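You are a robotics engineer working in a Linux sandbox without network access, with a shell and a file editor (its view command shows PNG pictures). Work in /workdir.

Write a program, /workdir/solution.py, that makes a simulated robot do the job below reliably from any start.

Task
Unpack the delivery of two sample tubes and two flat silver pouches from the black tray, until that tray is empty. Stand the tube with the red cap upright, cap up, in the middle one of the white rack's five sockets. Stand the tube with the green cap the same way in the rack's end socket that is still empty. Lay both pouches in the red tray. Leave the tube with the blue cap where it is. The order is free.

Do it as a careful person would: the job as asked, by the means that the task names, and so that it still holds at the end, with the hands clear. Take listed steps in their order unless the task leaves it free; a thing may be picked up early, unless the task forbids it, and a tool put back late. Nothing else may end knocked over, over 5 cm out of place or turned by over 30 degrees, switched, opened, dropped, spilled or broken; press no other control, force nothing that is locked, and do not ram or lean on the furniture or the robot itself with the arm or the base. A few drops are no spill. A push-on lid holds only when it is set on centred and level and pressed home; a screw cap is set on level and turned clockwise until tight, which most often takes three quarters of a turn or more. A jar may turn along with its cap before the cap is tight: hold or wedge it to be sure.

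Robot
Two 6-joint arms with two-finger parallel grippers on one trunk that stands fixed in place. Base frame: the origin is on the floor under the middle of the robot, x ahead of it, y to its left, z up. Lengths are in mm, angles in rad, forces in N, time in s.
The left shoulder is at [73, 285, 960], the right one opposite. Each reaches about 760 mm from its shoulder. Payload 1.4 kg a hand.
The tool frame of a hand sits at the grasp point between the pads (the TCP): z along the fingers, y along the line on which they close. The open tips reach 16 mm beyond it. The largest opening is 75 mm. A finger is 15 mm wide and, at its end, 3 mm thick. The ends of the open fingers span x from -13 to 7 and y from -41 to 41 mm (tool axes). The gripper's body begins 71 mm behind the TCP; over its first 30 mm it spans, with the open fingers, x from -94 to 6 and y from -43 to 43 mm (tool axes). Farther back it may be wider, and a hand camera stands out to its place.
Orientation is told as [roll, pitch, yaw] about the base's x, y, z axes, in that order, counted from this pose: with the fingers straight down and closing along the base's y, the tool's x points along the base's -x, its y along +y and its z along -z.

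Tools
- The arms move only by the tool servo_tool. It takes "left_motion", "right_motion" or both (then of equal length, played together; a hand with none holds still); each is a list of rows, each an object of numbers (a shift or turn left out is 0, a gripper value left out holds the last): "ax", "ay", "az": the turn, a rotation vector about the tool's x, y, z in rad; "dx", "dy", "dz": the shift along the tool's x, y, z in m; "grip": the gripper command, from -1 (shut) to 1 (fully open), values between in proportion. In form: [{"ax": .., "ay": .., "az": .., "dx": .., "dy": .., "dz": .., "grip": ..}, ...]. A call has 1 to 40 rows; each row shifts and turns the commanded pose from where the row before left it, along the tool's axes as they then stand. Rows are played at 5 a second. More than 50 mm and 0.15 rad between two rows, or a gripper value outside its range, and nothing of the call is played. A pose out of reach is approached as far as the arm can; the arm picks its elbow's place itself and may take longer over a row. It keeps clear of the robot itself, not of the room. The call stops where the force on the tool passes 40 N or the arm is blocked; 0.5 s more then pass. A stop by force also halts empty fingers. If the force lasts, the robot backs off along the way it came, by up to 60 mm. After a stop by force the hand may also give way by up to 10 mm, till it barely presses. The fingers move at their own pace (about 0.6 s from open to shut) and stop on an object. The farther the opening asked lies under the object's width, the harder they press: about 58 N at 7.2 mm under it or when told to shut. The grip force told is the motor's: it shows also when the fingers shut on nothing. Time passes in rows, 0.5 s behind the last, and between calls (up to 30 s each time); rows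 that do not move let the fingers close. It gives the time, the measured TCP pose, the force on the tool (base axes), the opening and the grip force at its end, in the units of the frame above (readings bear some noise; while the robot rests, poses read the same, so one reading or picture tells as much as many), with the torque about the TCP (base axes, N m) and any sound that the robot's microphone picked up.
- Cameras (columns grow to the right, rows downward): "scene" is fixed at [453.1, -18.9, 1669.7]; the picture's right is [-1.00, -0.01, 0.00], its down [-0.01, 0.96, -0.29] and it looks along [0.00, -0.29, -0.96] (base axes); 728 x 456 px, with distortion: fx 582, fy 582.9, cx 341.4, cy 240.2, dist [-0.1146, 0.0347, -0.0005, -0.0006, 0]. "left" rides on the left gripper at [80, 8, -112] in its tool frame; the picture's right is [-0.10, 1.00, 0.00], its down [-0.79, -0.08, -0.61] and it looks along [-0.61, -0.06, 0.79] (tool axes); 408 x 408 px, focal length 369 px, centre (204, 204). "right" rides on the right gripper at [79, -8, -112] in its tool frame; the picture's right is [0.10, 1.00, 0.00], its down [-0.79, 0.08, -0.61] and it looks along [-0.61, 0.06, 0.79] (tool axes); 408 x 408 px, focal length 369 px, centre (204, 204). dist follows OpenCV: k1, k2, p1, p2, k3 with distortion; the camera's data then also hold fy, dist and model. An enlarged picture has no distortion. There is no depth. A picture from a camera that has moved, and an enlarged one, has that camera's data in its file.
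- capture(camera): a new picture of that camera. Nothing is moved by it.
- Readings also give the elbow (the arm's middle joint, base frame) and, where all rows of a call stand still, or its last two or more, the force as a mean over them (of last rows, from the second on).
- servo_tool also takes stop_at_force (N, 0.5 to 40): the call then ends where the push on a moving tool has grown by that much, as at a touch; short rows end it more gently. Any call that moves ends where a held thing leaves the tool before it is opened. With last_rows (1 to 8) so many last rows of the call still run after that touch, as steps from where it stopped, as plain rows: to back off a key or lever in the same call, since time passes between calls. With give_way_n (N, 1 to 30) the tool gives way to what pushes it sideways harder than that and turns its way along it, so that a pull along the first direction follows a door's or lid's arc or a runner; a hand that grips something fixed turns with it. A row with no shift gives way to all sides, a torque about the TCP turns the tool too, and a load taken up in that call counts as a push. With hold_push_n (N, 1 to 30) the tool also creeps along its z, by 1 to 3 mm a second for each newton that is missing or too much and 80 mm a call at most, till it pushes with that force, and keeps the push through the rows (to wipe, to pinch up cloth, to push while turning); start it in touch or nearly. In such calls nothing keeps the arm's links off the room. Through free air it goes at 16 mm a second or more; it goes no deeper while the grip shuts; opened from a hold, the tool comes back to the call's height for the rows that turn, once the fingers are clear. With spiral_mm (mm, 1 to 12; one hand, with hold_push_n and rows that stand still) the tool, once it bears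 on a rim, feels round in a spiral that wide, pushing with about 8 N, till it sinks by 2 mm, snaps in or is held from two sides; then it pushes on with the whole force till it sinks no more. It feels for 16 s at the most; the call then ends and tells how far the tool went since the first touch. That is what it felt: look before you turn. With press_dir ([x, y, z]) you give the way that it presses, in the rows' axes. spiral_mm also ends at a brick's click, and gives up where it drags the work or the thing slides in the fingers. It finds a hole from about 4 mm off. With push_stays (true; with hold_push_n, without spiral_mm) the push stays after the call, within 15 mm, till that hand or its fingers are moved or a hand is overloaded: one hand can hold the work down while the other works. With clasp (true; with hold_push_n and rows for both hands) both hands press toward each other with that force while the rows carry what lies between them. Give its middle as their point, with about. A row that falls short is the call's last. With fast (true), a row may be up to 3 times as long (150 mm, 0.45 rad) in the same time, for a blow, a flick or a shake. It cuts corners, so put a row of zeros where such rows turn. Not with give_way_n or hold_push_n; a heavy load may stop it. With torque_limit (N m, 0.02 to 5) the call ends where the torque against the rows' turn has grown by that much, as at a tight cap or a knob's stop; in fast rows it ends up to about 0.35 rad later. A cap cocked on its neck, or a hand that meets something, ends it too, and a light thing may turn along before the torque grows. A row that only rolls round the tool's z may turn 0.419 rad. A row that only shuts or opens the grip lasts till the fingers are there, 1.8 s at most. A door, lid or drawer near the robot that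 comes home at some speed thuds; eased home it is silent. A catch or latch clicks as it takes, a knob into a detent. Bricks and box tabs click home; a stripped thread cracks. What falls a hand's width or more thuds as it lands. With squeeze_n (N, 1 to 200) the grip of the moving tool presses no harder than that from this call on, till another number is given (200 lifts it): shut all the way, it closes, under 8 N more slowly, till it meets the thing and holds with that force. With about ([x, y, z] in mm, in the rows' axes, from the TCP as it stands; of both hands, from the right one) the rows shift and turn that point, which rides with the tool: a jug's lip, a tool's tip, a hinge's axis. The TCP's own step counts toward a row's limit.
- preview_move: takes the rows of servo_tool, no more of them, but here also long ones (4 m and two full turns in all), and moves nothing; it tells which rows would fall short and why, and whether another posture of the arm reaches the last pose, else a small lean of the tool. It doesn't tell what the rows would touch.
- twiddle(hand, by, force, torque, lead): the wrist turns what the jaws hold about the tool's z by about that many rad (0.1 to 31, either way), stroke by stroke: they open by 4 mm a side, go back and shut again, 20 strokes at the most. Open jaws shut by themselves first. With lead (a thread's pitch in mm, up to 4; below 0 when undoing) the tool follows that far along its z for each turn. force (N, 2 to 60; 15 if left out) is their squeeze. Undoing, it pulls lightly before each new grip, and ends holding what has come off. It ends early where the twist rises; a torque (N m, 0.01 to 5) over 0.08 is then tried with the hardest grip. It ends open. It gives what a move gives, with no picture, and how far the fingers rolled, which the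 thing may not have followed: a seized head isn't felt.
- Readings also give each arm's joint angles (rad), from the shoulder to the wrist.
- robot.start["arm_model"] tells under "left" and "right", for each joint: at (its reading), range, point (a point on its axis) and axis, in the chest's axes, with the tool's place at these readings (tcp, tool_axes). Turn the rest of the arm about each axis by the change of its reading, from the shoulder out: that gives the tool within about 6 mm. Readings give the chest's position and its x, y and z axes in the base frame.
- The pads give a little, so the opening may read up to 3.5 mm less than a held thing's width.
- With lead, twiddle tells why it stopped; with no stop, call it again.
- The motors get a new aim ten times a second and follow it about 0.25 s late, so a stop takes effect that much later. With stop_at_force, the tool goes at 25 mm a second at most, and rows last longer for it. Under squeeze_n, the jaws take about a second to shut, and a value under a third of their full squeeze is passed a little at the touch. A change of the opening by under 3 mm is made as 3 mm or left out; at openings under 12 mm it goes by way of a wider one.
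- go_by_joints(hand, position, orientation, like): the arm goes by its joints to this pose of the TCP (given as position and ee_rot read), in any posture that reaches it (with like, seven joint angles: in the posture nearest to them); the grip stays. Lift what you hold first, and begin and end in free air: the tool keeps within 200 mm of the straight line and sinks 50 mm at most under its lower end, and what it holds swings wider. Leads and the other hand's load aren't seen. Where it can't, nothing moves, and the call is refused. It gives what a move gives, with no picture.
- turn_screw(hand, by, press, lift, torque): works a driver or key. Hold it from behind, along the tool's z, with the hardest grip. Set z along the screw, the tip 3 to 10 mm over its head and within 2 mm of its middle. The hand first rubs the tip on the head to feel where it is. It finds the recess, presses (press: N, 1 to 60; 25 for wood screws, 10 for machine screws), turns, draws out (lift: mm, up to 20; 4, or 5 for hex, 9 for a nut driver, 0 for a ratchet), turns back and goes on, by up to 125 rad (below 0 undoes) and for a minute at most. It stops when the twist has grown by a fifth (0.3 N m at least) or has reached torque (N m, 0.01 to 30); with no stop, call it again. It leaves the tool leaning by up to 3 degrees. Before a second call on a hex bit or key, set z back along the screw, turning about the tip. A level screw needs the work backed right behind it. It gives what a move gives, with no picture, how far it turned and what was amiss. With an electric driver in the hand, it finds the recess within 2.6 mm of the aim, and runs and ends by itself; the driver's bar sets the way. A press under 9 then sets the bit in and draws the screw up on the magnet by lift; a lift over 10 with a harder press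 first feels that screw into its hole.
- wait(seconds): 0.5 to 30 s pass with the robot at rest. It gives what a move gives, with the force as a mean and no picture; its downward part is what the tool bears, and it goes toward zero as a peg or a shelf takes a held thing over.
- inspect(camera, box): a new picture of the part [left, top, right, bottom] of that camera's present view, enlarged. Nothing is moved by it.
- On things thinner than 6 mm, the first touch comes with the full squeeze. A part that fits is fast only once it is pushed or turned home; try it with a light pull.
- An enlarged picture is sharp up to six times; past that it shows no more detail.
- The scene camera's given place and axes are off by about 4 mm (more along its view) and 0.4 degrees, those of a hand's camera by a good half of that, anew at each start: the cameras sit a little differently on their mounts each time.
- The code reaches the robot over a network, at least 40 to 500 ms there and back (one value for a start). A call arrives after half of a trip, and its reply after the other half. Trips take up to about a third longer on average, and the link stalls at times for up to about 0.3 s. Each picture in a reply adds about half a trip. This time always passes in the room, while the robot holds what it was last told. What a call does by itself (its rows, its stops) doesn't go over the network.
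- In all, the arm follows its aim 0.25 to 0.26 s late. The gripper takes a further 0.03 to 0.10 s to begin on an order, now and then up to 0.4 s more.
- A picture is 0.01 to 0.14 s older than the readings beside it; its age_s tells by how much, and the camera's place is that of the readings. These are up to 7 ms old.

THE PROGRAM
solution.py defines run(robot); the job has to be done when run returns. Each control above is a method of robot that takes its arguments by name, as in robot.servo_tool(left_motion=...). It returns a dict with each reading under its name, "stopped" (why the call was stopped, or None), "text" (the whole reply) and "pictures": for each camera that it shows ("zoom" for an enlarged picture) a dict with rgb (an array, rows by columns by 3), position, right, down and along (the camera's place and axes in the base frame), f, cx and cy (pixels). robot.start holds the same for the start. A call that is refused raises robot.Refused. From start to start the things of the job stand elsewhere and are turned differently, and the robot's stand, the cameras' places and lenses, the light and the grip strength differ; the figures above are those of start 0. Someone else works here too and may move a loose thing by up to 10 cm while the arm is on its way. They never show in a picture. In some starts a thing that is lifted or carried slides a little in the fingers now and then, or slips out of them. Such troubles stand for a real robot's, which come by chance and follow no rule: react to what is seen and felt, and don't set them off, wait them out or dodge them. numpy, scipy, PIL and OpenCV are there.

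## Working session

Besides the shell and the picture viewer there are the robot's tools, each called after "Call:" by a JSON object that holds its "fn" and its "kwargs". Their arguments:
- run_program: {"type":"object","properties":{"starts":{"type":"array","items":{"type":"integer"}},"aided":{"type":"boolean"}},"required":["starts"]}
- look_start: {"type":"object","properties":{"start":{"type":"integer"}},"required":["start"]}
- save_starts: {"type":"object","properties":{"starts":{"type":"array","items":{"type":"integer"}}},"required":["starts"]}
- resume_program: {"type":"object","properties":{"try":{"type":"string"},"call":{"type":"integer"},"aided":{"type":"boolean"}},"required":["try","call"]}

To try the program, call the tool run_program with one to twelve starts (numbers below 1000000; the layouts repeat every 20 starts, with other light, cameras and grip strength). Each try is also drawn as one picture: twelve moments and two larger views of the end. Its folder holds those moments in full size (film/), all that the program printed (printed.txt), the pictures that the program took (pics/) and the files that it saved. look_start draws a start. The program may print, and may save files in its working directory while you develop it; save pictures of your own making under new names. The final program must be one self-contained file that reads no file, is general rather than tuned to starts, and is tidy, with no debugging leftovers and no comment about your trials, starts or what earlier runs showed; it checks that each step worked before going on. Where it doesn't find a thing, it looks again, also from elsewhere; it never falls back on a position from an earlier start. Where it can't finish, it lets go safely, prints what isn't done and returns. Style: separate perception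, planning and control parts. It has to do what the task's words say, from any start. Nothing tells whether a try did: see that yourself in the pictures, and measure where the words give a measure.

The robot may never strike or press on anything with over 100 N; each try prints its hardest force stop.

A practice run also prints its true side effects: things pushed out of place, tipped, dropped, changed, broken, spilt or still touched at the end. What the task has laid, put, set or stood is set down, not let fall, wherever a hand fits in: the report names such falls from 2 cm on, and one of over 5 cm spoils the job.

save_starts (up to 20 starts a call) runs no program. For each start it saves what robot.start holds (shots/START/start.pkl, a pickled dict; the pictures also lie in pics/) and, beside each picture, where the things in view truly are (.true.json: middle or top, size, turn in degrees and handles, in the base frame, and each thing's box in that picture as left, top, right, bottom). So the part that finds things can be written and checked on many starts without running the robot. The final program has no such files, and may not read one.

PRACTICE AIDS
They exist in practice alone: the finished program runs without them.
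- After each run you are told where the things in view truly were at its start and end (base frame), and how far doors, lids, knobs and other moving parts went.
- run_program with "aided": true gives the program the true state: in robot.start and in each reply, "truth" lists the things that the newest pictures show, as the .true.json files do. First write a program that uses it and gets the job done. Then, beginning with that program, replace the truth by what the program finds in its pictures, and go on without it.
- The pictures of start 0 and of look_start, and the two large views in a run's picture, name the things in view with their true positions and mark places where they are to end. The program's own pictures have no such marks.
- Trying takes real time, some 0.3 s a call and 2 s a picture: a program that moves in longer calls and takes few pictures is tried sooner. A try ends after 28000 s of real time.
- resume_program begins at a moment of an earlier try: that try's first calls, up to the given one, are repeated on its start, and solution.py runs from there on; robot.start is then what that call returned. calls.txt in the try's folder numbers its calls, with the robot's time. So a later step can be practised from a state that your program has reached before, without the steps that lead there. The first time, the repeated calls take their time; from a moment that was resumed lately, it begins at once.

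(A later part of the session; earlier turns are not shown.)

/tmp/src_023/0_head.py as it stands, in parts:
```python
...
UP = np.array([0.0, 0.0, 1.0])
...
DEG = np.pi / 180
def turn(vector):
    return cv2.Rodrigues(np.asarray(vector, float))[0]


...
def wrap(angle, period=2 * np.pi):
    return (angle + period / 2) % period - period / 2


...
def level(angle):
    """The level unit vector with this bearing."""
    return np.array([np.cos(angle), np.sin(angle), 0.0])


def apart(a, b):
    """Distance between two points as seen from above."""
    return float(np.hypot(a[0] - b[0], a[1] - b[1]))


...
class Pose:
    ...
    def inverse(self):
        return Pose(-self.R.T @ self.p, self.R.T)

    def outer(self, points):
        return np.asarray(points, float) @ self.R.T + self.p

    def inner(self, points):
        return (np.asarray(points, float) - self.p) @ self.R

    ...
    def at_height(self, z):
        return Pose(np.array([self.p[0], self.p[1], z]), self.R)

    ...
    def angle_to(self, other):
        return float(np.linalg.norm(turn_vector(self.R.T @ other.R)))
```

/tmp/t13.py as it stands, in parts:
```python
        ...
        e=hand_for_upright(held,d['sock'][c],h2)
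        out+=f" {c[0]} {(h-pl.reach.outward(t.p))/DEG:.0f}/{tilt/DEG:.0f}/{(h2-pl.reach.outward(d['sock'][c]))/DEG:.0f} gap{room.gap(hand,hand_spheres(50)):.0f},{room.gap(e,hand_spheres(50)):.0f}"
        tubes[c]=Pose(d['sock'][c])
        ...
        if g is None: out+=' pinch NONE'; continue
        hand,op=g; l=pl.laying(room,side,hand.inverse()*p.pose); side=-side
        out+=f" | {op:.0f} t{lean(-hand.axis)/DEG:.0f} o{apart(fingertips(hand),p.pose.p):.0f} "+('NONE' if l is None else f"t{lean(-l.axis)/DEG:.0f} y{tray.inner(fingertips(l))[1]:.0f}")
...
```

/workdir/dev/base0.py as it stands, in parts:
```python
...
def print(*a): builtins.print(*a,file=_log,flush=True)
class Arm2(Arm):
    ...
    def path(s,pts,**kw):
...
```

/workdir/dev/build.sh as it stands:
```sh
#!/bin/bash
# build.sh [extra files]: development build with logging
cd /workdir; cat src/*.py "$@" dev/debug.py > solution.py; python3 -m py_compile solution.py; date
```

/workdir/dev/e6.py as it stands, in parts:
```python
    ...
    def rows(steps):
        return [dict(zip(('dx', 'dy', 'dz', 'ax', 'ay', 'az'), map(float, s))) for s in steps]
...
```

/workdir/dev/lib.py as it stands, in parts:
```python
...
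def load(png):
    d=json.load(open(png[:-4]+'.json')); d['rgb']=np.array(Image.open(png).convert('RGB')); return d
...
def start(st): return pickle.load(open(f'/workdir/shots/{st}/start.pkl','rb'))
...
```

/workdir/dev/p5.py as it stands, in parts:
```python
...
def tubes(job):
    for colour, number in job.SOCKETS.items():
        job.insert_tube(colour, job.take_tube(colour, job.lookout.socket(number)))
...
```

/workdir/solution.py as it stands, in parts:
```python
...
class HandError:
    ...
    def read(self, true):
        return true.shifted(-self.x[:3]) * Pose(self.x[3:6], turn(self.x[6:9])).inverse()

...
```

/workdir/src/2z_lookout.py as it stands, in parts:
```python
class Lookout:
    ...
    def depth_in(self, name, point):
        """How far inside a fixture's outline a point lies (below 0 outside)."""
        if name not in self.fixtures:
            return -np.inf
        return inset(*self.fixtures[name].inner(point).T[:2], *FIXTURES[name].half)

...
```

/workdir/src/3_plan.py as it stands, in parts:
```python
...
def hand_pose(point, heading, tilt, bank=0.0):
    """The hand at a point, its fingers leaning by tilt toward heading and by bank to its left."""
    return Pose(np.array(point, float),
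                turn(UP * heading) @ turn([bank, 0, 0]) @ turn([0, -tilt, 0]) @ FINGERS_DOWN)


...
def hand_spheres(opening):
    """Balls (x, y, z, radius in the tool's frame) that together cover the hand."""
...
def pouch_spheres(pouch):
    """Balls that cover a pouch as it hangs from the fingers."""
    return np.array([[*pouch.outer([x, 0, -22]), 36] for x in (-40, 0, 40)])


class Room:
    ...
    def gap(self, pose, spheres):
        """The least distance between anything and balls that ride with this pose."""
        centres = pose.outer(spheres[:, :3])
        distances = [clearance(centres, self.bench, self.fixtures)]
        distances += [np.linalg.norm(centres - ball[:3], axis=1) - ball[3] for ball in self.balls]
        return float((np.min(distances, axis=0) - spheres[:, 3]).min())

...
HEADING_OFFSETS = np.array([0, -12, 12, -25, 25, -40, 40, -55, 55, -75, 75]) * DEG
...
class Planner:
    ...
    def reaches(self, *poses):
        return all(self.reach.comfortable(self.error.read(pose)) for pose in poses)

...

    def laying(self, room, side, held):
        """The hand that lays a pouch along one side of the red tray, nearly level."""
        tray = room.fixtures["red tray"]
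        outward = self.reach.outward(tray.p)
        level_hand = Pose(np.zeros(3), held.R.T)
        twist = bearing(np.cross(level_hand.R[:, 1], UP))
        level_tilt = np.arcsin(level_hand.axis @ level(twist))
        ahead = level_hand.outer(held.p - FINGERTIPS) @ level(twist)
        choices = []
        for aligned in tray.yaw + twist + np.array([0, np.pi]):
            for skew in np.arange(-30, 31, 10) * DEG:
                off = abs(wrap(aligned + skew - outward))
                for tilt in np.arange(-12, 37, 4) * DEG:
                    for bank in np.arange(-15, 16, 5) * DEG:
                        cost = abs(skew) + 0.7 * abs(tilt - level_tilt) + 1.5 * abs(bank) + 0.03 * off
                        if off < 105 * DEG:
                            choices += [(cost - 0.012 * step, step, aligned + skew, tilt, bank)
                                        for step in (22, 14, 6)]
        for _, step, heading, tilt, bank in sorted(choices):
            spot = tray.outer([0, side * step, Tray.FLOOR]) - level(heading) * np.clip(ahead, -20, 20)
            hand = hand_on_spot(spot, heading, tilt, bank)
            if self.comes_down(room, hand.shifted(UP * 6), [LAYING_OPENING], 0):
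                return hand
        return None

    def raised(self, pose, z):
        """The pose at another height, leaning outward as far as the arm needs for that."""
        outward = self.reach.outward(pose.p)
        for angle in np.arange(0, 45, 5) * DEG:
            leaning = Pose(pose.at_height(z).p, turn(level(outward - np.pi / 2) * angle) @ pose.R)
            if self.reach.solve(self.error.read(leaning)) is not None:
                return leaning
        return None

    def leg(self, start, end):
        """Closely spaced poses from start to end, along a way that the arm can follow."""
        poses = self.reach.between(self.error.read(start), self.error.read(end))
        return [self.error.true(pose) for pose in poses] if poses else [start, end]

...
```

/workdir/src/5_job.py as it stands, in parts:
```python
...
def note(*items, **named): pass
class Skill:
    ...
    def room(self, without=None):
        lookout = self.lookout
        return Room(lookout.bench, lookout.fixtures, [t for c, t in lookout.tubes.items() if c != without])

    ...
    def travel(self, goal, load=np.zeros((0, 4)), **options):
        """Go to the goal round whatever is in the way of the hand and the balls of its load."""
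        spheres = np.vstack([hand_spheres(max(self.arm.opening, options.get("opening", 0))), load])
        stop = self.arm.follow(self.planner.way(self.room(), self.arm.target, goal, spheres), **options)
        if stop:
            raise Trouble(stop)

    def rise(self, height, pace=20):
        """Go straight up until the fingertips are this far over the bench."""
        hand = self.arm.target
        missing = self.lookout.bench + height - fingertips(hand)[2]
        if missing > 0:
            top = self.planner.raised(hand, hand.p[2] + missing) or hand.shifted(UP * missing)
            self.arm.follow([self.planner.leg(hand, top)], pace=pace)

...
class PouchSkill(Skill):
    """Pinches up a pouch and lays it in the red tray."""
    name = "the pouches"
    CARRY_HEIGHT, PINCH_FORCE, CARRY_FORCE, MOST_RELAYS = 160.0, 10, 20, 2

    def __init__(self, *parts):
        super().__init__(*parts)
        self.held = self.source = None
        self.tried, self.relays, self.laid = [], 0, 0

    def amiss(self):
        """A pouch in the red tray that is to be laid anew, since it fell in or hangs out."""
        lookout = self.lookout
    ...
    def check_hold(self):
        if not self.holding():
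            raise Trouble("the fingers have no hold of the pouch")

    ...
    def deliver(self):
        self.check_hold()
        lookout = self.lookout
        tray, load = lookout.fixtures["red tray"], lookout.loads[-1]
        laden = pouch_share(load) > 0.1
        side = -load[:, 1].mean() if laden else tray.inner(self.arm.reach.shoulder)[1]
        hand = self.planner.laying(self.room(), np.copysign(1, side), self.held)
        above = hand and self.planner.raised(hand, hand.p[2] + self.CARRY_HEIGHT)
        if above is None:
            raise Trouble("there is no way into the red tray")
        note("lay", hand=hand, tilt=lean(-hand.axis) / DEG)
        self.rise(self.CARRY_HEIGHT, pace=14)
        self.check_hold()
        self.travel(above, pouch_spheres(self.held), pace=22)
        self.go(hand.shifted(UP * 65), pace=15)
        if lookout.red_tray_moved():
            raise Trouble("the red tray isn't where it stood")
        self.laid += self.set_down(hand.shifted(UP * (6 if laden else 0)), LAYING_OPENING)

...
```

```bash
cd /workdir; grep -h RESULT runs/*/log.txt | cut -d']' -f2-; ls -d runs/* | sed 's/_start.*//' | uniq -c | tr '\n' ' '; echo; grep -h "RES " runs/*/log.txt | cut -d']' -f2- | head -30; python3 - <<'Q'
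import pickle
c=pickle.load(open('/workdir/runs/024_start34/calls.pkl','rb'))
print(c[56][2]['text'][:900]); print(c[56][2]['right_position'],c[55][2]['right_position'])
c=pickle.load(open('/workdir/runs/024_start38/calls.pkl','rb'))
print(c[57][2]['text'][:300]); print(c[57][2]['right_position'],c[56][2]['right_position'])
Q
```

```text
 RESULT 0 0 F 6 lift:16 rise:15 wait:15 8:14 8:14 22:7 22:8 36:7 36:6
 RESULT 0 1 F 6 
 RESULT 1 0 F 12 lift:16 rise:16 wait:16 8:14 8:14 22:14 22:14 36:12 36:9
 RESULT 1 1 F 12 lift:19 rise:7 wait:7 8:4 8:4 22:4 22:4 36:3 36:3
 RESULT 10 0 F 12 lift:21 rise:18 wait:14 22:12 22:11 8:10 8:6 36:4 36:4
 RESULT 10 1 F 12 lift:17 rise:7 wait:7 22:6 22:6 8:6 8:6 36:6 36:6
 RESULT 17 0 F 24 lift:14 rise:13 wait:13 22:13 22:12 8:12 8:11 36:12 36:11
 RESULT 17 1 F 24 lift:19 rise:19 wait:15 22:8 22:8 8:8 8:5 36:5 36:5
 RESULT 2 0 F 24 lift:20 rise:20 wait:19 8:10 8:4 22:4 22:3 36:3 36:3
 RESULT 2 1 F 24 lift:16 rise:6 wait:5 8:4 8:3 22:3 22:3 36:2 36:2
 RESULT 3 0 F 6 lift:22 rise:22 wait:22 22:0
 RESULT 3 1 F 6 lift:13 rise:0
 RESULT 4 0 F 12 lift:15 rise:15 wait:15 22:15 22:15 8:14 8:14 36:14 36:14
 RESULT 4 1 F 12 lift:20 rise:13 wait:11 22:11 22:11 8:5 8:5 36:5 36:5
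 RESULT 5 0 F 24 lift:16 rise:11 wait:10 22:8 22:6 8:4 8:4 36:4 36:4
 RESULT 5 1 F 24 lift:18 rise:18 wait:8 22:7 22:8 8:8 8:8 36:8 36:8
 RESULT 6 0 F 6 lift:22 rise:22 wait:22 8:13 8:12 22:12 22:12 36:12 36:12
 RESULT 6 1 F 6 lift:4 rise:0
 RESULT 7 0 F 12 lift:22 rise:22 wait:20 8:0
 RESULT 7 1 F 12 lift:23 rise:21 wait:0
 RESULT 8 0 F 24 lift:15 rise:14 wait:14 8:12 8:8 22:6 22:5 36:5 36:4
 RESULT 8 1 F 24 lift:20 rise:16 wait:2 8:2 8:2 22:2 22:2 36:2
 RESULT 9 0 F 6 lift:15 rise:15 wait:15 22:14 22:14 8:14 8:7 36:7 36:6
 RESULT 9 1 F 6 lift:22 rise:22 wait:22 22:0
      1 runs/002       1 runs/003       2 runs/004       1 runs/005       2 runs/006       4 runs/007       8 runs/008       6 runs/009       4 runs/010       6 runs/011       6 runs/012       6 runs/013       6 runs/014       1 runs/015       6 runs/016      12 runs/017       3 runs/018       6 runs/019      12 runs/020      12 runs/021      12 runs/022       6 runs/023       6 runs/024 
 RES v0 before ((488, -150, 769))
 RES v0 after ((455, -156, 762))
 RES v0 before ((455, -157, 762), (502, -161, 769))
 RES v0 after ((460, -164, 760), (518, -150, 766))
 RES v1 before ((554, -161, 763))
 RES v1 after ((550, -190, 764))
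 RES v1 before ((550, -190, 764), (562, -129, 765))
 RES v1 after ((548, -189, 764), (550, -119, 767))
 RES v2 before ((541, -207, 763))
 RES v2 after ((533, -215, 758))
 RES v2 before ((532, -217, 755), (550, -173, 771))
 RES v2 after ((531, -218, 755), (549, -175, 768))
 RES v3 before ((482, -108, 762))
 RES v3 after ((500, -110, 763))
 RES v3 before ((510, -112, 765), (464, -102, 764))
 RES v3 after ((519, -112, 769), (479, -103, 761))
 RES v2 before ()
 RES v2 after ()
 RES v2 before ((502, -146, 771))
 RES v2 after ((498, -148, 771))
 RES v3 before ((480, -163, 761))
 RES v3 after ((472, -187, 767))
 RES v3 before ((473, -184, 765), (489, -134, 765))
 RES v3 after ((476, -186, 766), (490, -137, 763))
 RES v0 before ((536, -166, 763))
 RES v0 after ((518, -168, 757))
 RES v0 before ((516, -167, 757), (566, -158, 766))
 RES v0 after ((516, -170, 756), (586, -149, 762))
 RES v1 before ()
 RES v1 after ()
clock: 114.1
left_position: [307.4, 301.5, 1149.5]
left_ee_rot: [0.005, -0.503, 0.0]
left_wrist_force: [1.0, -0.2, 0.0]
left_torque: [0.02, -0.01, -0.05]
left_gripper_width: 74.9
left_grasp_force: 0.1
left_joint angles: [-0.003, -0.168, 0.0, 1.286, 1.52, 1.574, -0.003]
left_elbow: [35.9, 300.1, 1220.1]
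right_position: [468.9, -432.8, 918.8]
right_ee_rot: [0.037, -0.084, -0.976]
right_wrist_force: [0.5, -0.2, 0.2]
right_torque: [-0.02, -0.01, -0.06]
right_gripper_width: 0.0
right_grasp_force: 29.6
right_joint angles: [-0.365, 0.707, 0.0, 1.1, 1.244, 1.588, 0.607]
right_elbow: [239.1, -368.0, 1160.9]
right joints allow a turn about the tool's z of: [1.396, -2.793]
chest position: [0.1, 0.0, 960.2]
chest axes: [[1.0, 0.0, 0.0], [0.0, 1.0, 0.0], [0.0, 0.0, 1.0]]
stopped in row 10 (right hand): the held thing left the tool; the commanded pose is now the measured one
[468.9, -432.8, 918.8] [418.3, -600.9, 907.1]
clock: 103.9
left_position: [162.4, 83.1, 1009.2]
left_ee_rot: [0.002, -0.141, -1.131]
left_wrist_force: [0.3, -1.9, 1.4]
left_torque: [-0.04, -0.03, -0.01]
left_gripper_width: 74.9
left_grasp_force: 0.1
left_joint angles: [1.131, -0.079, 0.0, 1.772, 1.307, 1.573, 0.0]
left_elbow: [60.0, 301.2, 1223
[510.6, -379.9, 937.4] [419.7, -546.5, 901.7]
```

```bash
cd /workdir; for r in runs/01[1-46]*; do echo -n "$(basename $r): "; python3 - $r <<'Q'
import sys,re,os
f=sys.argv[1]+'/log.txt'
L=open(f).read().split('\n') if os.path.exists(f) else []; on=False; out=''; last=''
for l in L:
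    m=re.search(r' w (\S+) g (\S+)',l)
    if m: last='%.0f/%.0f'%(float(m[1]),float(m[2]))
    if 'closed' in l: on=True; out+=' | '+last
    elif on and m:
        out+=' '+last
        if float(m[1])<0.5 or float(m[1])>35: on=False
    if 'laid' in l or 'TROUBLE' in l: on=False
print(out[:170])
Q
done; diff <(sed -n '/def press/,/def deliver/p' runs/014_*/solution.py | head -60) /dev/null | cut -c1-130 | head -50
```

```text
011_start0:  | 42/1 16/38 | 16/38 16/36 | 16/36 8/35 7/31 | 7/31 7/29 6/25 74/0
011_start1:  | 43/0 16/42 | 16/42 16/38 | 16/38 6/30 4/7 4/4 | 4/4 4/4 5/8 74/0 | 26/0 13/0 | 13/0 3/2 | 3/2 3/1 3/0 | 3/0 3/0 3/0 44/0
011_start2: 
011_start3:  | 27/0 11/3 | 11/3 4/1 4/2 | 4/2 3/0 3/0 | 3/0 3/0 3/0 45/0 | 21/0 12/0 | 12/0 4/5 | 4/5 4/5 4/5 | 4/5 4/5 4/5 29/0 30/0 75/0
011_start5:  | 21/0 12/0 | 12/0 3/1 | 3/1 3/0 3/0 | 3/0 3/0 3/0 28/0 28/0 75/0 | 44/0 11/7 11/7 | 11/7 7/33 | 7/33 6/27 6/29 | 6/29 6/28 6/29 75/0
011_start6:  | 22/0 12/1 | 12/1 4/3 | 4/3 4/0 4/0 4/0 | 4/0 4/0 4/0 32/0 32/0 70/0 | 40/0 13/2 | 13/2 4/16 | 4/16 4/6 4/6 | 4/6 4/5 4/6 70/0
012_start0:  | 11/0 3/5 | 3/5 3/5 | 3/5 3/4 | 3/4 3/5 3/4 3/5 | 12/0 3/1 | 3/1 3/0 | 3/0 75/0
012_start1:  | 10/2 3/3 3/5 | 3/5 3/4 | 3/4 3/3 | 3/3 3/4 3/3 3/3 | 12/0 3/1 | 3/1 3/2 | 3/2 3/0 | 3/0 3/0 3/0 3/0
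012_start2:  | 12/0 4/9 | 4/9 4/8 | 4/8 3/3 3/2 3/2 | 3/2 3/1 3/2 3/2 | 12/0 3/0 | 3/0 3/0 | 3/0 75/0
012_start3:  | 11/0 3/5 | 3/5 3/5 | 3/5 3/5 | 3/5 3/5 3/4 3/5 | 12/0 3/2 | 3/2 3/2 | 3/2 3/2 | 3/2 3/1 3/2 3/2
012_start5:  | 10/1 3/3 | 3/3 3/1 | 3/1 2/0 | 2/0 2/0 2/0 2/0 | 12/0 3/0 | 3/0 3/0 | 3/0 75/0
012_start6:  | 12/0 2/0 | 2/0 2/0 | 2/0 75/0 | 12/0 3/0 | 3/0 3/0 | 3/0 75/0
013_start0:  | 43/1 25/6 | 25/6 18/5 | 18/5 15/8 15/8 15/8 15/8 | 15/8 15/8 15/8 15/8 15/8 15/7 75/0 | 44/0 14/1 | 14/1 7/10 | 7/10 6/6 5/12 5/13 5/14 | 5/14 5/14 5/12 5/12 5/12 5/13
013_start1:  | 42/1 23/8 | 23/8 23/8 | 23/8 23/7 23/6 23/5 23/4 | 23/4 23/4 23/5 23/5 23/5 23/4 23/4 74/0 | 44/1 25/7 25/6 | 25/6 25/7 | 25/7 22/10 22/9 22/9 22/9 | 22/9 22/8 22/9 22
013_start2: 
013_start3:  | 44/0 14/1 | 14/1 6/11 | 6/11 0/31 | 0/28 0/26 | 45/0 14/0 | 14/0 0/7 | 0/7 0/8 | 0/8 0/7
013_start5:  | 44/2 14/2 14/3 | 14/3 10/6 | 10/6 4/11 4/11 4/11 4/10 | 4/10 4/12 3/10 4/12 4/12 4/12 4/12 4/12 75/0 | 42/2 24/10 | 24/10 24/10 | 24/10 23/9 22/12 22/12 22/13 | 22/13 
013_start6:  | 44/0 16/7 | 16/7 16/7 | 16/7 16/7 16/6 16/6 15/11 | 15/11 14/11 14/10 14/10 14/10 14/10 14/11 14/10 75/0 | 43/2 14/3 | 14/3 9/8 | 9/8 6/13 6/11 6/10 6/10 | 6/10 6/10 6
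014_start20:  | 24/8 24/7 23/7 14/6 14/5 14/8 14/9 | 25/8 23/10 22/8 22/8 22/7 22/7 22/7
014_start21:  | 23/8 23/7 23/6 1/0 | 23/9 23/7 23/8 14/13 14/12 14/11 14/10 | 22/8 19/10 19/10 5/13 5/12 5/12 5/12
014_start22:  | 22/10 20/10 20/11 0/3 | 22/10 18/9 0/15 | 13/9 12/5 5/9 5/6 5/8 5/8 5/10
014_start23:  | 17/9 17/9 17/8 16/6 15/8 15/8 15/8 | 22/6 20/10 20/8 10/7 10/7 10/7 10/11
014_start24:  | 24/6 22/12 22/11 21/10 21/10 21/8 21/7 | 23/6 21/11 21/11 20/7 4/28 6/12 6/9
014_start25:  | 23/9 23/7 23/7 12/7 12/6 12/6 12/6
016_start20:  | 26/7 22/8 22/5 0/0 | 26/6 25/4 25/4 25/4 25/4 22/4 22/5 | 20/11 20/8 20/8 19/2 19/2 19/2 19/2
016_start21:  | 24/9 24/7 24/6 14/4 14/5 14/4 14/4 | 22/10 22/7 22/7 6/9 6/9 6/9 6/9
016_start22:  | 22/7 22/6 22/6 0/0 | 22/10 21/7 21/5 12/20 12/20 11/14 8/19 | 16/7 16/4 16/5 14/5 14/5 14/4 14/4
016_start23:  | 27/6 26/4 26/4 11/5 11/5 11/4 11/4 | 9/7 3/7 3/6 3/4 3/4 3/4 3/5
016_start24:  | 22/8 21/3 15/8 14/7 14/6 14/7 14/7 | 25/7 24/3 0/15 | 22/9 22/7 21/6 21/5 21/5 21/5 21/5
016_start25:  | 23/6 23/4 23/4 0/0 | 29/6 22/5 22/6 15/4 15/5 15/4 15/4 | 28/7 18/5 18/3 12/3 8/7 8/6 8/7
1,60d0
<     def press(self, hand):
<         """Press the fingertips into a pouch until they sink no more."""
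<         arm = self.arm
<         self.go(hand.shifted(UP * 12), pace=10)
<         self.go(arm.led(hand.shifted(-UP * 3)), pace=4)
<         for _ in range(4):
<             height = arm.pose.p[2]
<             note("pressed", arm.pose.p - hand.p)
<             self.go(arm.target.shifted(-UP * 3), pace=4)
<             if height - arm.pose.p[2] < 1 and arm.pose.p[2] - arm.target.p[2] > 12:
<                 break
<         note("pressed", arm.pose.p - hand.p)
< 
<     def take(self):
<         arm, lookout = self.arm, self.lookout
<         self.laid = min(self.laid, POUCH_COUNT - len(lookout.pouches))
<         pouch = min(lookout.pouches, key=lambda p: apart(p.pose.p, arm.reach.shoulder))
<         spot = np.r_[pouch.pose.p[:2], lookout.floor_under(pouch.pose.p)]
<         hand = self.planner.pinch(self.room(), spot, pouch.pose.yaw)
<         if hand is None:
<             raise Trouble("there is no way to pinch the pouch")
<         note("pinch", hand=hand, tilt=lean(-hand.axis) / DEG)
<         self.travel(self.planner.raised(hand, hand.p[2] + 80) or hand.shifted(UP * 45), opening=FULL_OPENING)
<         self.see_lying(pouch)
<         self.go(hand.shifted(UP * 45), pace=15)
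<         self.press(hand)
<         self.held, self.source = hand.inverse() * pouch.pose, hand
<         arm.grip(44, rows=5, squeeze_n=10)
<         arm.grip(14, rows=5)
<         arm.grip(0, rows=2)
<         note("closed", arm.pose.p - hand.p)
<         self.check_hold()
<         self.go(hand.shifted(UP * 45), pace=8)
<         self.check_hold()
< 
<     def see_tray(self):
<         bulk = self.held.outer(block((-75, -45, -25), (75, 45, 35)))
<         _, _, seen = self.lookout.glance(bulk)
<         _, share, count = seen["red tray"]
<         if count > 10 and share < 0.5:
<             raise Trouble("the red tray isn't where it stood")
< 
<     def deliver(self):
<     def press(self, hand):
<         """Press the fingertips into a pouch until they sink no more."""
<         arm = self.arm
<         self.go(hand.shifted(UP * 12), pace=10)
<         self.go(arm.led(hand.shifted(-UP * 3)), pace=4)
<         for _ in range(4):
```

```bash
cd /workdir; python3 - <<'Q'
import pickle,glob,numpy as np,re,os
for r in sorted(glob.glob('runs/01[3-79]*')+glob.glob('runs/024*')):
    if not os.path.exists(r+'/calls.pkl'): continue
    c=pickle.load(open(r+'/calls.pkl','rb')); prev=None; out=''
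    for i,(n,kw,rep) in enumerate(c):
        if 'right_position' not in rep: continue
        if prev is not None and n=='servo_tool' and 'right_motion' in kw:
            w0,w1=prev['right_gripper_width'],rep['right_gripper_width']; rows=kw['right_motion']
            if rows[0].get('grip',0)<-0.99 and 17<w0<30 and rep['right_position'][2]>860 and prev['right_position'][2]>860:
                d=np.linalg.norm(np.subtract(rep['right_position'],prev['right_position'])); a=np.degrees(rep['right_ee_rot'][2]-prev['right_ee_rot'][2])
                if d>100 or rep['stopped'] or w0-w1>4: out+=' | %.0f>%.0f d%.0f yaw%.0f%+.0f%s'%(w0,w1,d,np.degrees(prev['right_ee_rot'][2]),a,' STOP' if rep['stopped'] else '')
        prev=rep
    if out: print(r[5:],out[:230])
Q
```

```text
014_start20  | 23>14 d383 yaw-92+184 | 22>22 d410 yaw-65-3
014_start21  | 21>21 d132 yaw-7+13 | 23>1 d221 yaw-89+58 STOP | 23>14 d205 yaw-58+64 | 19>5 d366 yaw-62+89
014_start22  | 21>21 d138 yaw-14+16 | 21>21 d125 yaw-9+12 | 20>0 d159 yaw-87+31 STOP
014_start23  | 21>21 d138 yaw-14+16 | 20>10 d427 yaw-62+78
014_start24  | 21>21 d137 yaw-15+15 | 21>21 d128 yaw-11+11 | 22>21 d390 yaw-89+6 | 21>20 d390 yaw-64-5
014_start25  | 21>21 d136 yaw-17+16 | 21>21 d127 yaw-12+12 | 23>12 d386 yaw-90+106
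016_start20  | 22>0 d51 yaw-91+21 STOP | 25>25 d406 yaw-66+0 | 20>19 d373 yaw-69+163
016_start21  | 24>14 d348 yaw-89+94 | 22>6 d381 yaw-62+90
016_start22  | 21>21 d138 yaw-14+17 | 21>21 d123 yaw-9+12 | 22>0 d196 yaw-87+39 STOP | 21>12 d260 yaw-61+54
016_start23  | 21>21 d138 yaw-13+27 | 26>11 d386 yaw-88+83
016_start24  | 21>21 d134 yaw-15+14 | 21>21 d377 yaw-76+20
016_start25  | 21>21 d135 yaw-16+16 | 21>21 d125 yaw-12+13 | 23>0 d214 yaw-90+59 STOP | 22>15 d234 yaw-52+67 | 18>12 d415 yaw-87+101
017_start2  | 19>12 d270 yaw-88+48
017_start3  | 22>0 d276 yaw-88+51 STOP
017_start6  | 22>15 d270 yaw-88+53
017_start7  | 20>2 d45 yaw-91+9 STOP
017_start9  | 22>0 d40 yaw-69+1 STOP
019_start26  | 20>10 d386 yaw-88+92
019_start27  | 21>11 d368 yaw-91+81
019_start28  | 21>21 d135 yaw-15+16 | 21>21 d128 yaw-11+12
019_start29  | 21>21 d134 yaw-13+12
019_start30  | 21>21 d132 yaw-21+17
019_start31  | 20>20 d136 yaw-28+17 | 18>7 d394 yaw-94+175 | 20>13 d392 yaw-80-8
024_start32  | 21>21 d138 yaw-14+14 | 21>21 d128 yaw-10+10
024_start33  | 21>21 d124 yaw-11+11 | 18>6 d432 yaw-65+96
024_start34  | 21>21 d136 yaw-25+17 | 21>21 d130 yaw-19+11 | 20>0 d176 yaw-92+36 STOP | 17>11 d276 yaw-68+59
024_start36  | 21>21 d136 yaw-18+5
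024_start38  | 21>21 d137 yaw-15+16 | 21>21 d127 yaw-10+12 | 20>0 d193 yaw-89+48 STOP | 19>12 d242 yaw-40+46 | 19>6 d394 yaw-74+91
024_start39  | 21>21 d136 yaw-13+13 | 21>21 d127 yaw-10+10
```

```bash
cd /workdir; python3 - <<'Q'
def sub(p,a,b):
    s=open(p).read(); assert s.count(a)==1,(p,a,s.count(a)); open(p,'w').write(s.replace(a,b))
p='src/3_plan.py'
sub(p,"""    def raised(self, pose, z):
""","""    def turning_place(self, room, start, end, load):
        \"\"\"The hand over the black tray, near start, and turned as much like end as it can be; or None.\"\"\"
        tray, steps = room.fixtures["black tray"], np.arange(-60, 61, 30)
        spots = sorted((tray.outer([x, y, 0]) for x in steps for y in steps),
                       key=lambda spot: apart(spot, start.p))
        for rest, spot in itertools.product(HEADING_OFFSETS, spots):
            hand = Pose(spot, turn(UP * rest) @ end.R).at_height(start.p[2])
            if room.gap(hand, np.vstack([hand_spheres(25), load])) > 10 and self.reaches(hand):
                return hand
        return None

    def raised(self, pose, z):
""")
sub(p,"""    def laying(self, room, side, held):
        \"\"\"The hand that lays a pouch along one side of the red tray, nearly level.\"\"\"
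""","""    def laying(self, room, side, held, start):
        \"\"\"The hand that lays a pouch along one side of the red tray, nearly level.

        Of ways that do about as well, it is the one with the least turn from start.
        \"\"\"
""")
sub(p,"""                off = abs(wrap(aligned + skew - outward))
                for tilt in np.arange(-12, 37, 4) * DEG:
                    for bank in np.arange(-15, 16, 5) * DEG:
                        cost = abs(skew) + 0.7 * abs(tilt - level_tilt) + 1.5 * abs(bank) + 0.03 * off
                        if off < 105 * DEG:
                            choices += [(cost - 0.012 * step, step, aligned + skew, tilt, bank)
                                        for step in (22, 14, 6)]
""","""                heading = aligned + skew
                if abs(wrap(heading - outward)) > 105 * DEG:
                    continue
                swing_round = start.angle_to(hand_pose(UP, heading, level_tilt))
                for tilt, bank in itertools.product(np.arange(-12, 37, 4) * DEG, np.arange(-15, 16, 5) * DEG):
                    cost = abs(skew) + 0.7 * abs(tilt - level_tilt) + 1.5 * abs(bank) + 0.15 * swing_round
                    choices += [(cost - 0.012 * step, step, heading, tilt, bank) for step in (22, 14, 6)]
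""")
p='src/5_job.py'
sub(p,"hand = self.planner.laying(self.room(), np.copysign(1, side), self.held)","hand = self.planner.laying(self.room(), np.copysign(1, side), self.held, self.source)")
sub(p,"""        self.rise(self.CARRY_HEIGHT, pace=14)
        self.check_hold()
        self.travel(above,""","""        if lookout.depth_in("black tray", self.source.p) > 0:
            self.turn_like(above)
        self.rise(self.CARRY_HEIGHT, pace=14)
        self.check_hold()
        self.travel(above,""")
sub(p,"""    def deliver(self):
        self.check_hold()
""","""    def turn_like(self, end):
        \"\"\"Turn the pouch over the black tray, so that it doesn't swing round over the tubes.\"\"\"
        self.rise(self.TURNING_HEIGHT, pace=14)
        load = pouch_spheres(self.held)
        hand = self.planner.turning_place(self.room(), self.arm.target, end, load)
        note("turning", hand=hand, rest=hand and hand.angle_to(end) / DEG)
        if hand:
            self.travel(hand, load, pace=22)
        self.check_hold()

    def deliver(self):
        self.check_hold()
""")
sub(p,"""    CARRY_HEIGHT, PINCH_FORCE, CARRY_FORCE, MOST_RELAYS = 160.0, 10, 20, 2
""","""    TURNING_HEIGHT, CARRY_HEIGHT = 105.0, 160.0
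    PINCH_FORCE, CARRY_FORCE, MOST_RELAYS = 10, 20, 2
""")
s=open('/tmp/t13.py').read()
s=s.replace("l=pl.laying(room,side,hand.inverse()*p.pose); side=-side","""held=hand.inverse()*p.pose; l=pl.laying(room,side,held,hand); side=-side
        ab=pl.raised(l,l.p[2]+160); st0=pl.raised(hand,hand.p[2]+101); t0=time.time(); tp=pl.turning_place(room,st0,ab,pouch_spheres(held)); t0=time.time()-t0
        up=pl.raised(tp,tp.p[2]+55); leg=pl.leg(up,ab)
        out+=f" | turn{hand.angle_to(l)/DEG:.0f} skew{wrap((l*held).yaw-tray.yaw,np.pi)/DEG:.0f} rest{tp.angle_to(ab)/DEG:.0f} lean{ab.angle_to(l)/DEG:.0f} sum{sum(a.angle_to(b) for a,b in zip(leg,leg[1:]))/DEG:.0f} at{d['fixtures']['black tray'].inner(tp.p)[:2].round()} {t0:.1f}s" """)
s=s.replace("""        out+=f" {c[0]} {(h""","""        _=f" {c[0]} {(h""")
open('/tmp/t13b.py','w').write(s)
Q
python3 /tmp/t13b.py
```

```text
0: | turn5 skew0 rest0 lean0 sum6 at[-60.  -0.] 0.0s | 75 t4 o0 t4 y-22 | turn2 skew-0 rest0 lean5 sum7 at[ 30. -30.] 0.0s | 75 t38 o0 t36 y22
1: | turn96 skew0 rest0 lean5 sum2 at[-60. -60.] 0.0s | 75 t0 o0 t12 y-22 | turn89 skew0 rest0 lean0 sum5 at[ 30. -30.] 0.0s | 75 t32 o0 t32 y22
2: | turn80 skew0 rest0 lean5 sum2 at[-60. -60.] 0.0s | 75 t0 o0 t4 y-22 | turn74 skew-0 rest0 lean0 sum4 at[ 60. -30.] 0.0s | 75 t26 o0 t24 y22
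3: | turn84 skew0 rest0 lean0 sum5 at[-60.  30.] 0.0s | 75 t0 o0 t0 y-22 | turn78 skew-0 rest0 lean0 sum7 at[ 60. -30.] 0.0s | 75 t34 o0 t36 y22
4: | turn5 skew0 rest0 lean5 sum5 at[-60. -30.] 0.0s | 75 t0 o0 t0 y-22 | turn5 skew0 rest0 lean5 sum6 at[ 60. -30.] 0.0s | 75 t36 o0 t36 y22
5: | turn107 skew0 rest0 lean5 sum1 at[-60. -60.] 0.0s | 75 t0 o0 t0 y-22 | turn101 skew-0 rest0 lean0 sum5 at[ 30. -30.] 0.0s | 75 t26 o0 t24 y22
6: | turn92 skew0 rest0 lean0 sum6 at[-60. -30.] 0.0s | 75 t0 o0 t0 y-22 | turn86 skew0 rest0 lean0 sum7 at[ 60. -30.] 0.0s | 75 t34 o0 t36 y22
7: | turn81 skew0 rest0 lean5 sum1 at[-60. -30.] 0.0s | 75 t0 o0 t4 y-22 | turn75 skew0 rest0 lean0 sum4 at[ 60. -30.] 0.0s | 75 t24 o0 t24 y22
8: | turn99 skew0 rest0 lean5 sum1 at[-60. -60.] 0.0s | 75 t0 o0 t0 y-22 | turn93 skew0 rest0 lean0 sum5 at[ 60. -30.] 0.0s | 75 t26 o0 t24 y22
9: | turn19 skew20 rest0 lean0 sum6 at[-60. -30.] 0.0s | 75 t0 o0 t0 y-22 | turn7 skew0 rest0 lean10 sum7 at[ 60. -30.] 0.0s | 75 t32 o0 t32 y22
10: | turn81 skew0 rest0 lean5 sum2 at[-60. -60.] 0.0s | 75 t0 o0 t8 y-22 | turn75 skew-0 rest0 lean0 sum5 at[ 30. -30.] 0.0s | 75 t30 o0 t28 y22
11: | turn7 skew10 rest0 lean0 sum0 at[-60.  -0.] 0.0s | 75 t0 o0 t0 y22 | turn9 skew-0 rest0 lean0 sum7 at[ 30. -30.] 0.0s | 75 t32 o0 t32 y-22
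12: | turn87 skew0 rest0 lean5 sum3 at[-60. -60.] 0.0s | 75 t0 o0 t12 y-22 | turn80 skew-0 rest0 lean0 sum6 at[ 30. -30.] 0.0s | 75 t34 o0 t36 y22
15: | turn18 skew20 rest0 lean0 sum0 at[-60. -60.] 0.0s | 75 t0 o0 t0 y22 | turn13 skew20 rest0 lean5 sum3 at[ 60. -30.] 0.0s | 75 t18 o0 t16 y-22
17: | turn90 skew0 rest0 lean0 sum0 at[-60. -60.] 0.0s | 75 t0 o0 t0 y-22 | turn84 skew0 rest0 lean0 sum3 at[ 60. -30.] 0.0s | 75 t22 o0 t20 y22
```

```bash
cd /workdir; sed -i 's/+ 0.15 \* swing_round/+ 0.05 * swing_round/' src/3_plan.py; python3 /tmp/t13b.py | grep -E "^(9|11|15|3):"; dev/build.sh
```

```text
3: | turn84 skew0 rest0 lean0 sum5 at[-60.  30.] 0.0s | 75 t0 o0 t0 y-22 | turn78 skew-0 rest0 lean0 sum7 at[ 60. -30.] 0.0s | 75 t34 o0 t36 y22
9: | turn179 skew0 rest0 lean0 sum0 at[-60. -30.] 0.0s | 75 t0 o0 t0 y-22 | turn7 skew0 rest0 lean10 sum7 at[ 60. -30.] 0.0s | 75 t32 o0 t32 y22
11: | turn177 skew0 rest0 lean0 sum0 at[-30.  30.] 0.0s | 75 t0 o0 t0 y22 | turn9 skew-0 rest0 lean0 sum7 at[ 30. -30.] 0.0s | 75 t32 o0 t32 y-22
15: | turn178 skew0 rest0 lean0 sum0 at[-60. -30.] 0.0s | 75 t0 o0 t0 y22 | turn172 skew0 rest0 lean0 sum5 at[30. -0.] 0.0s | 75 t18 o0 t16 y-22
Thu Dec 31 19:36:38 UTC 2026
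```

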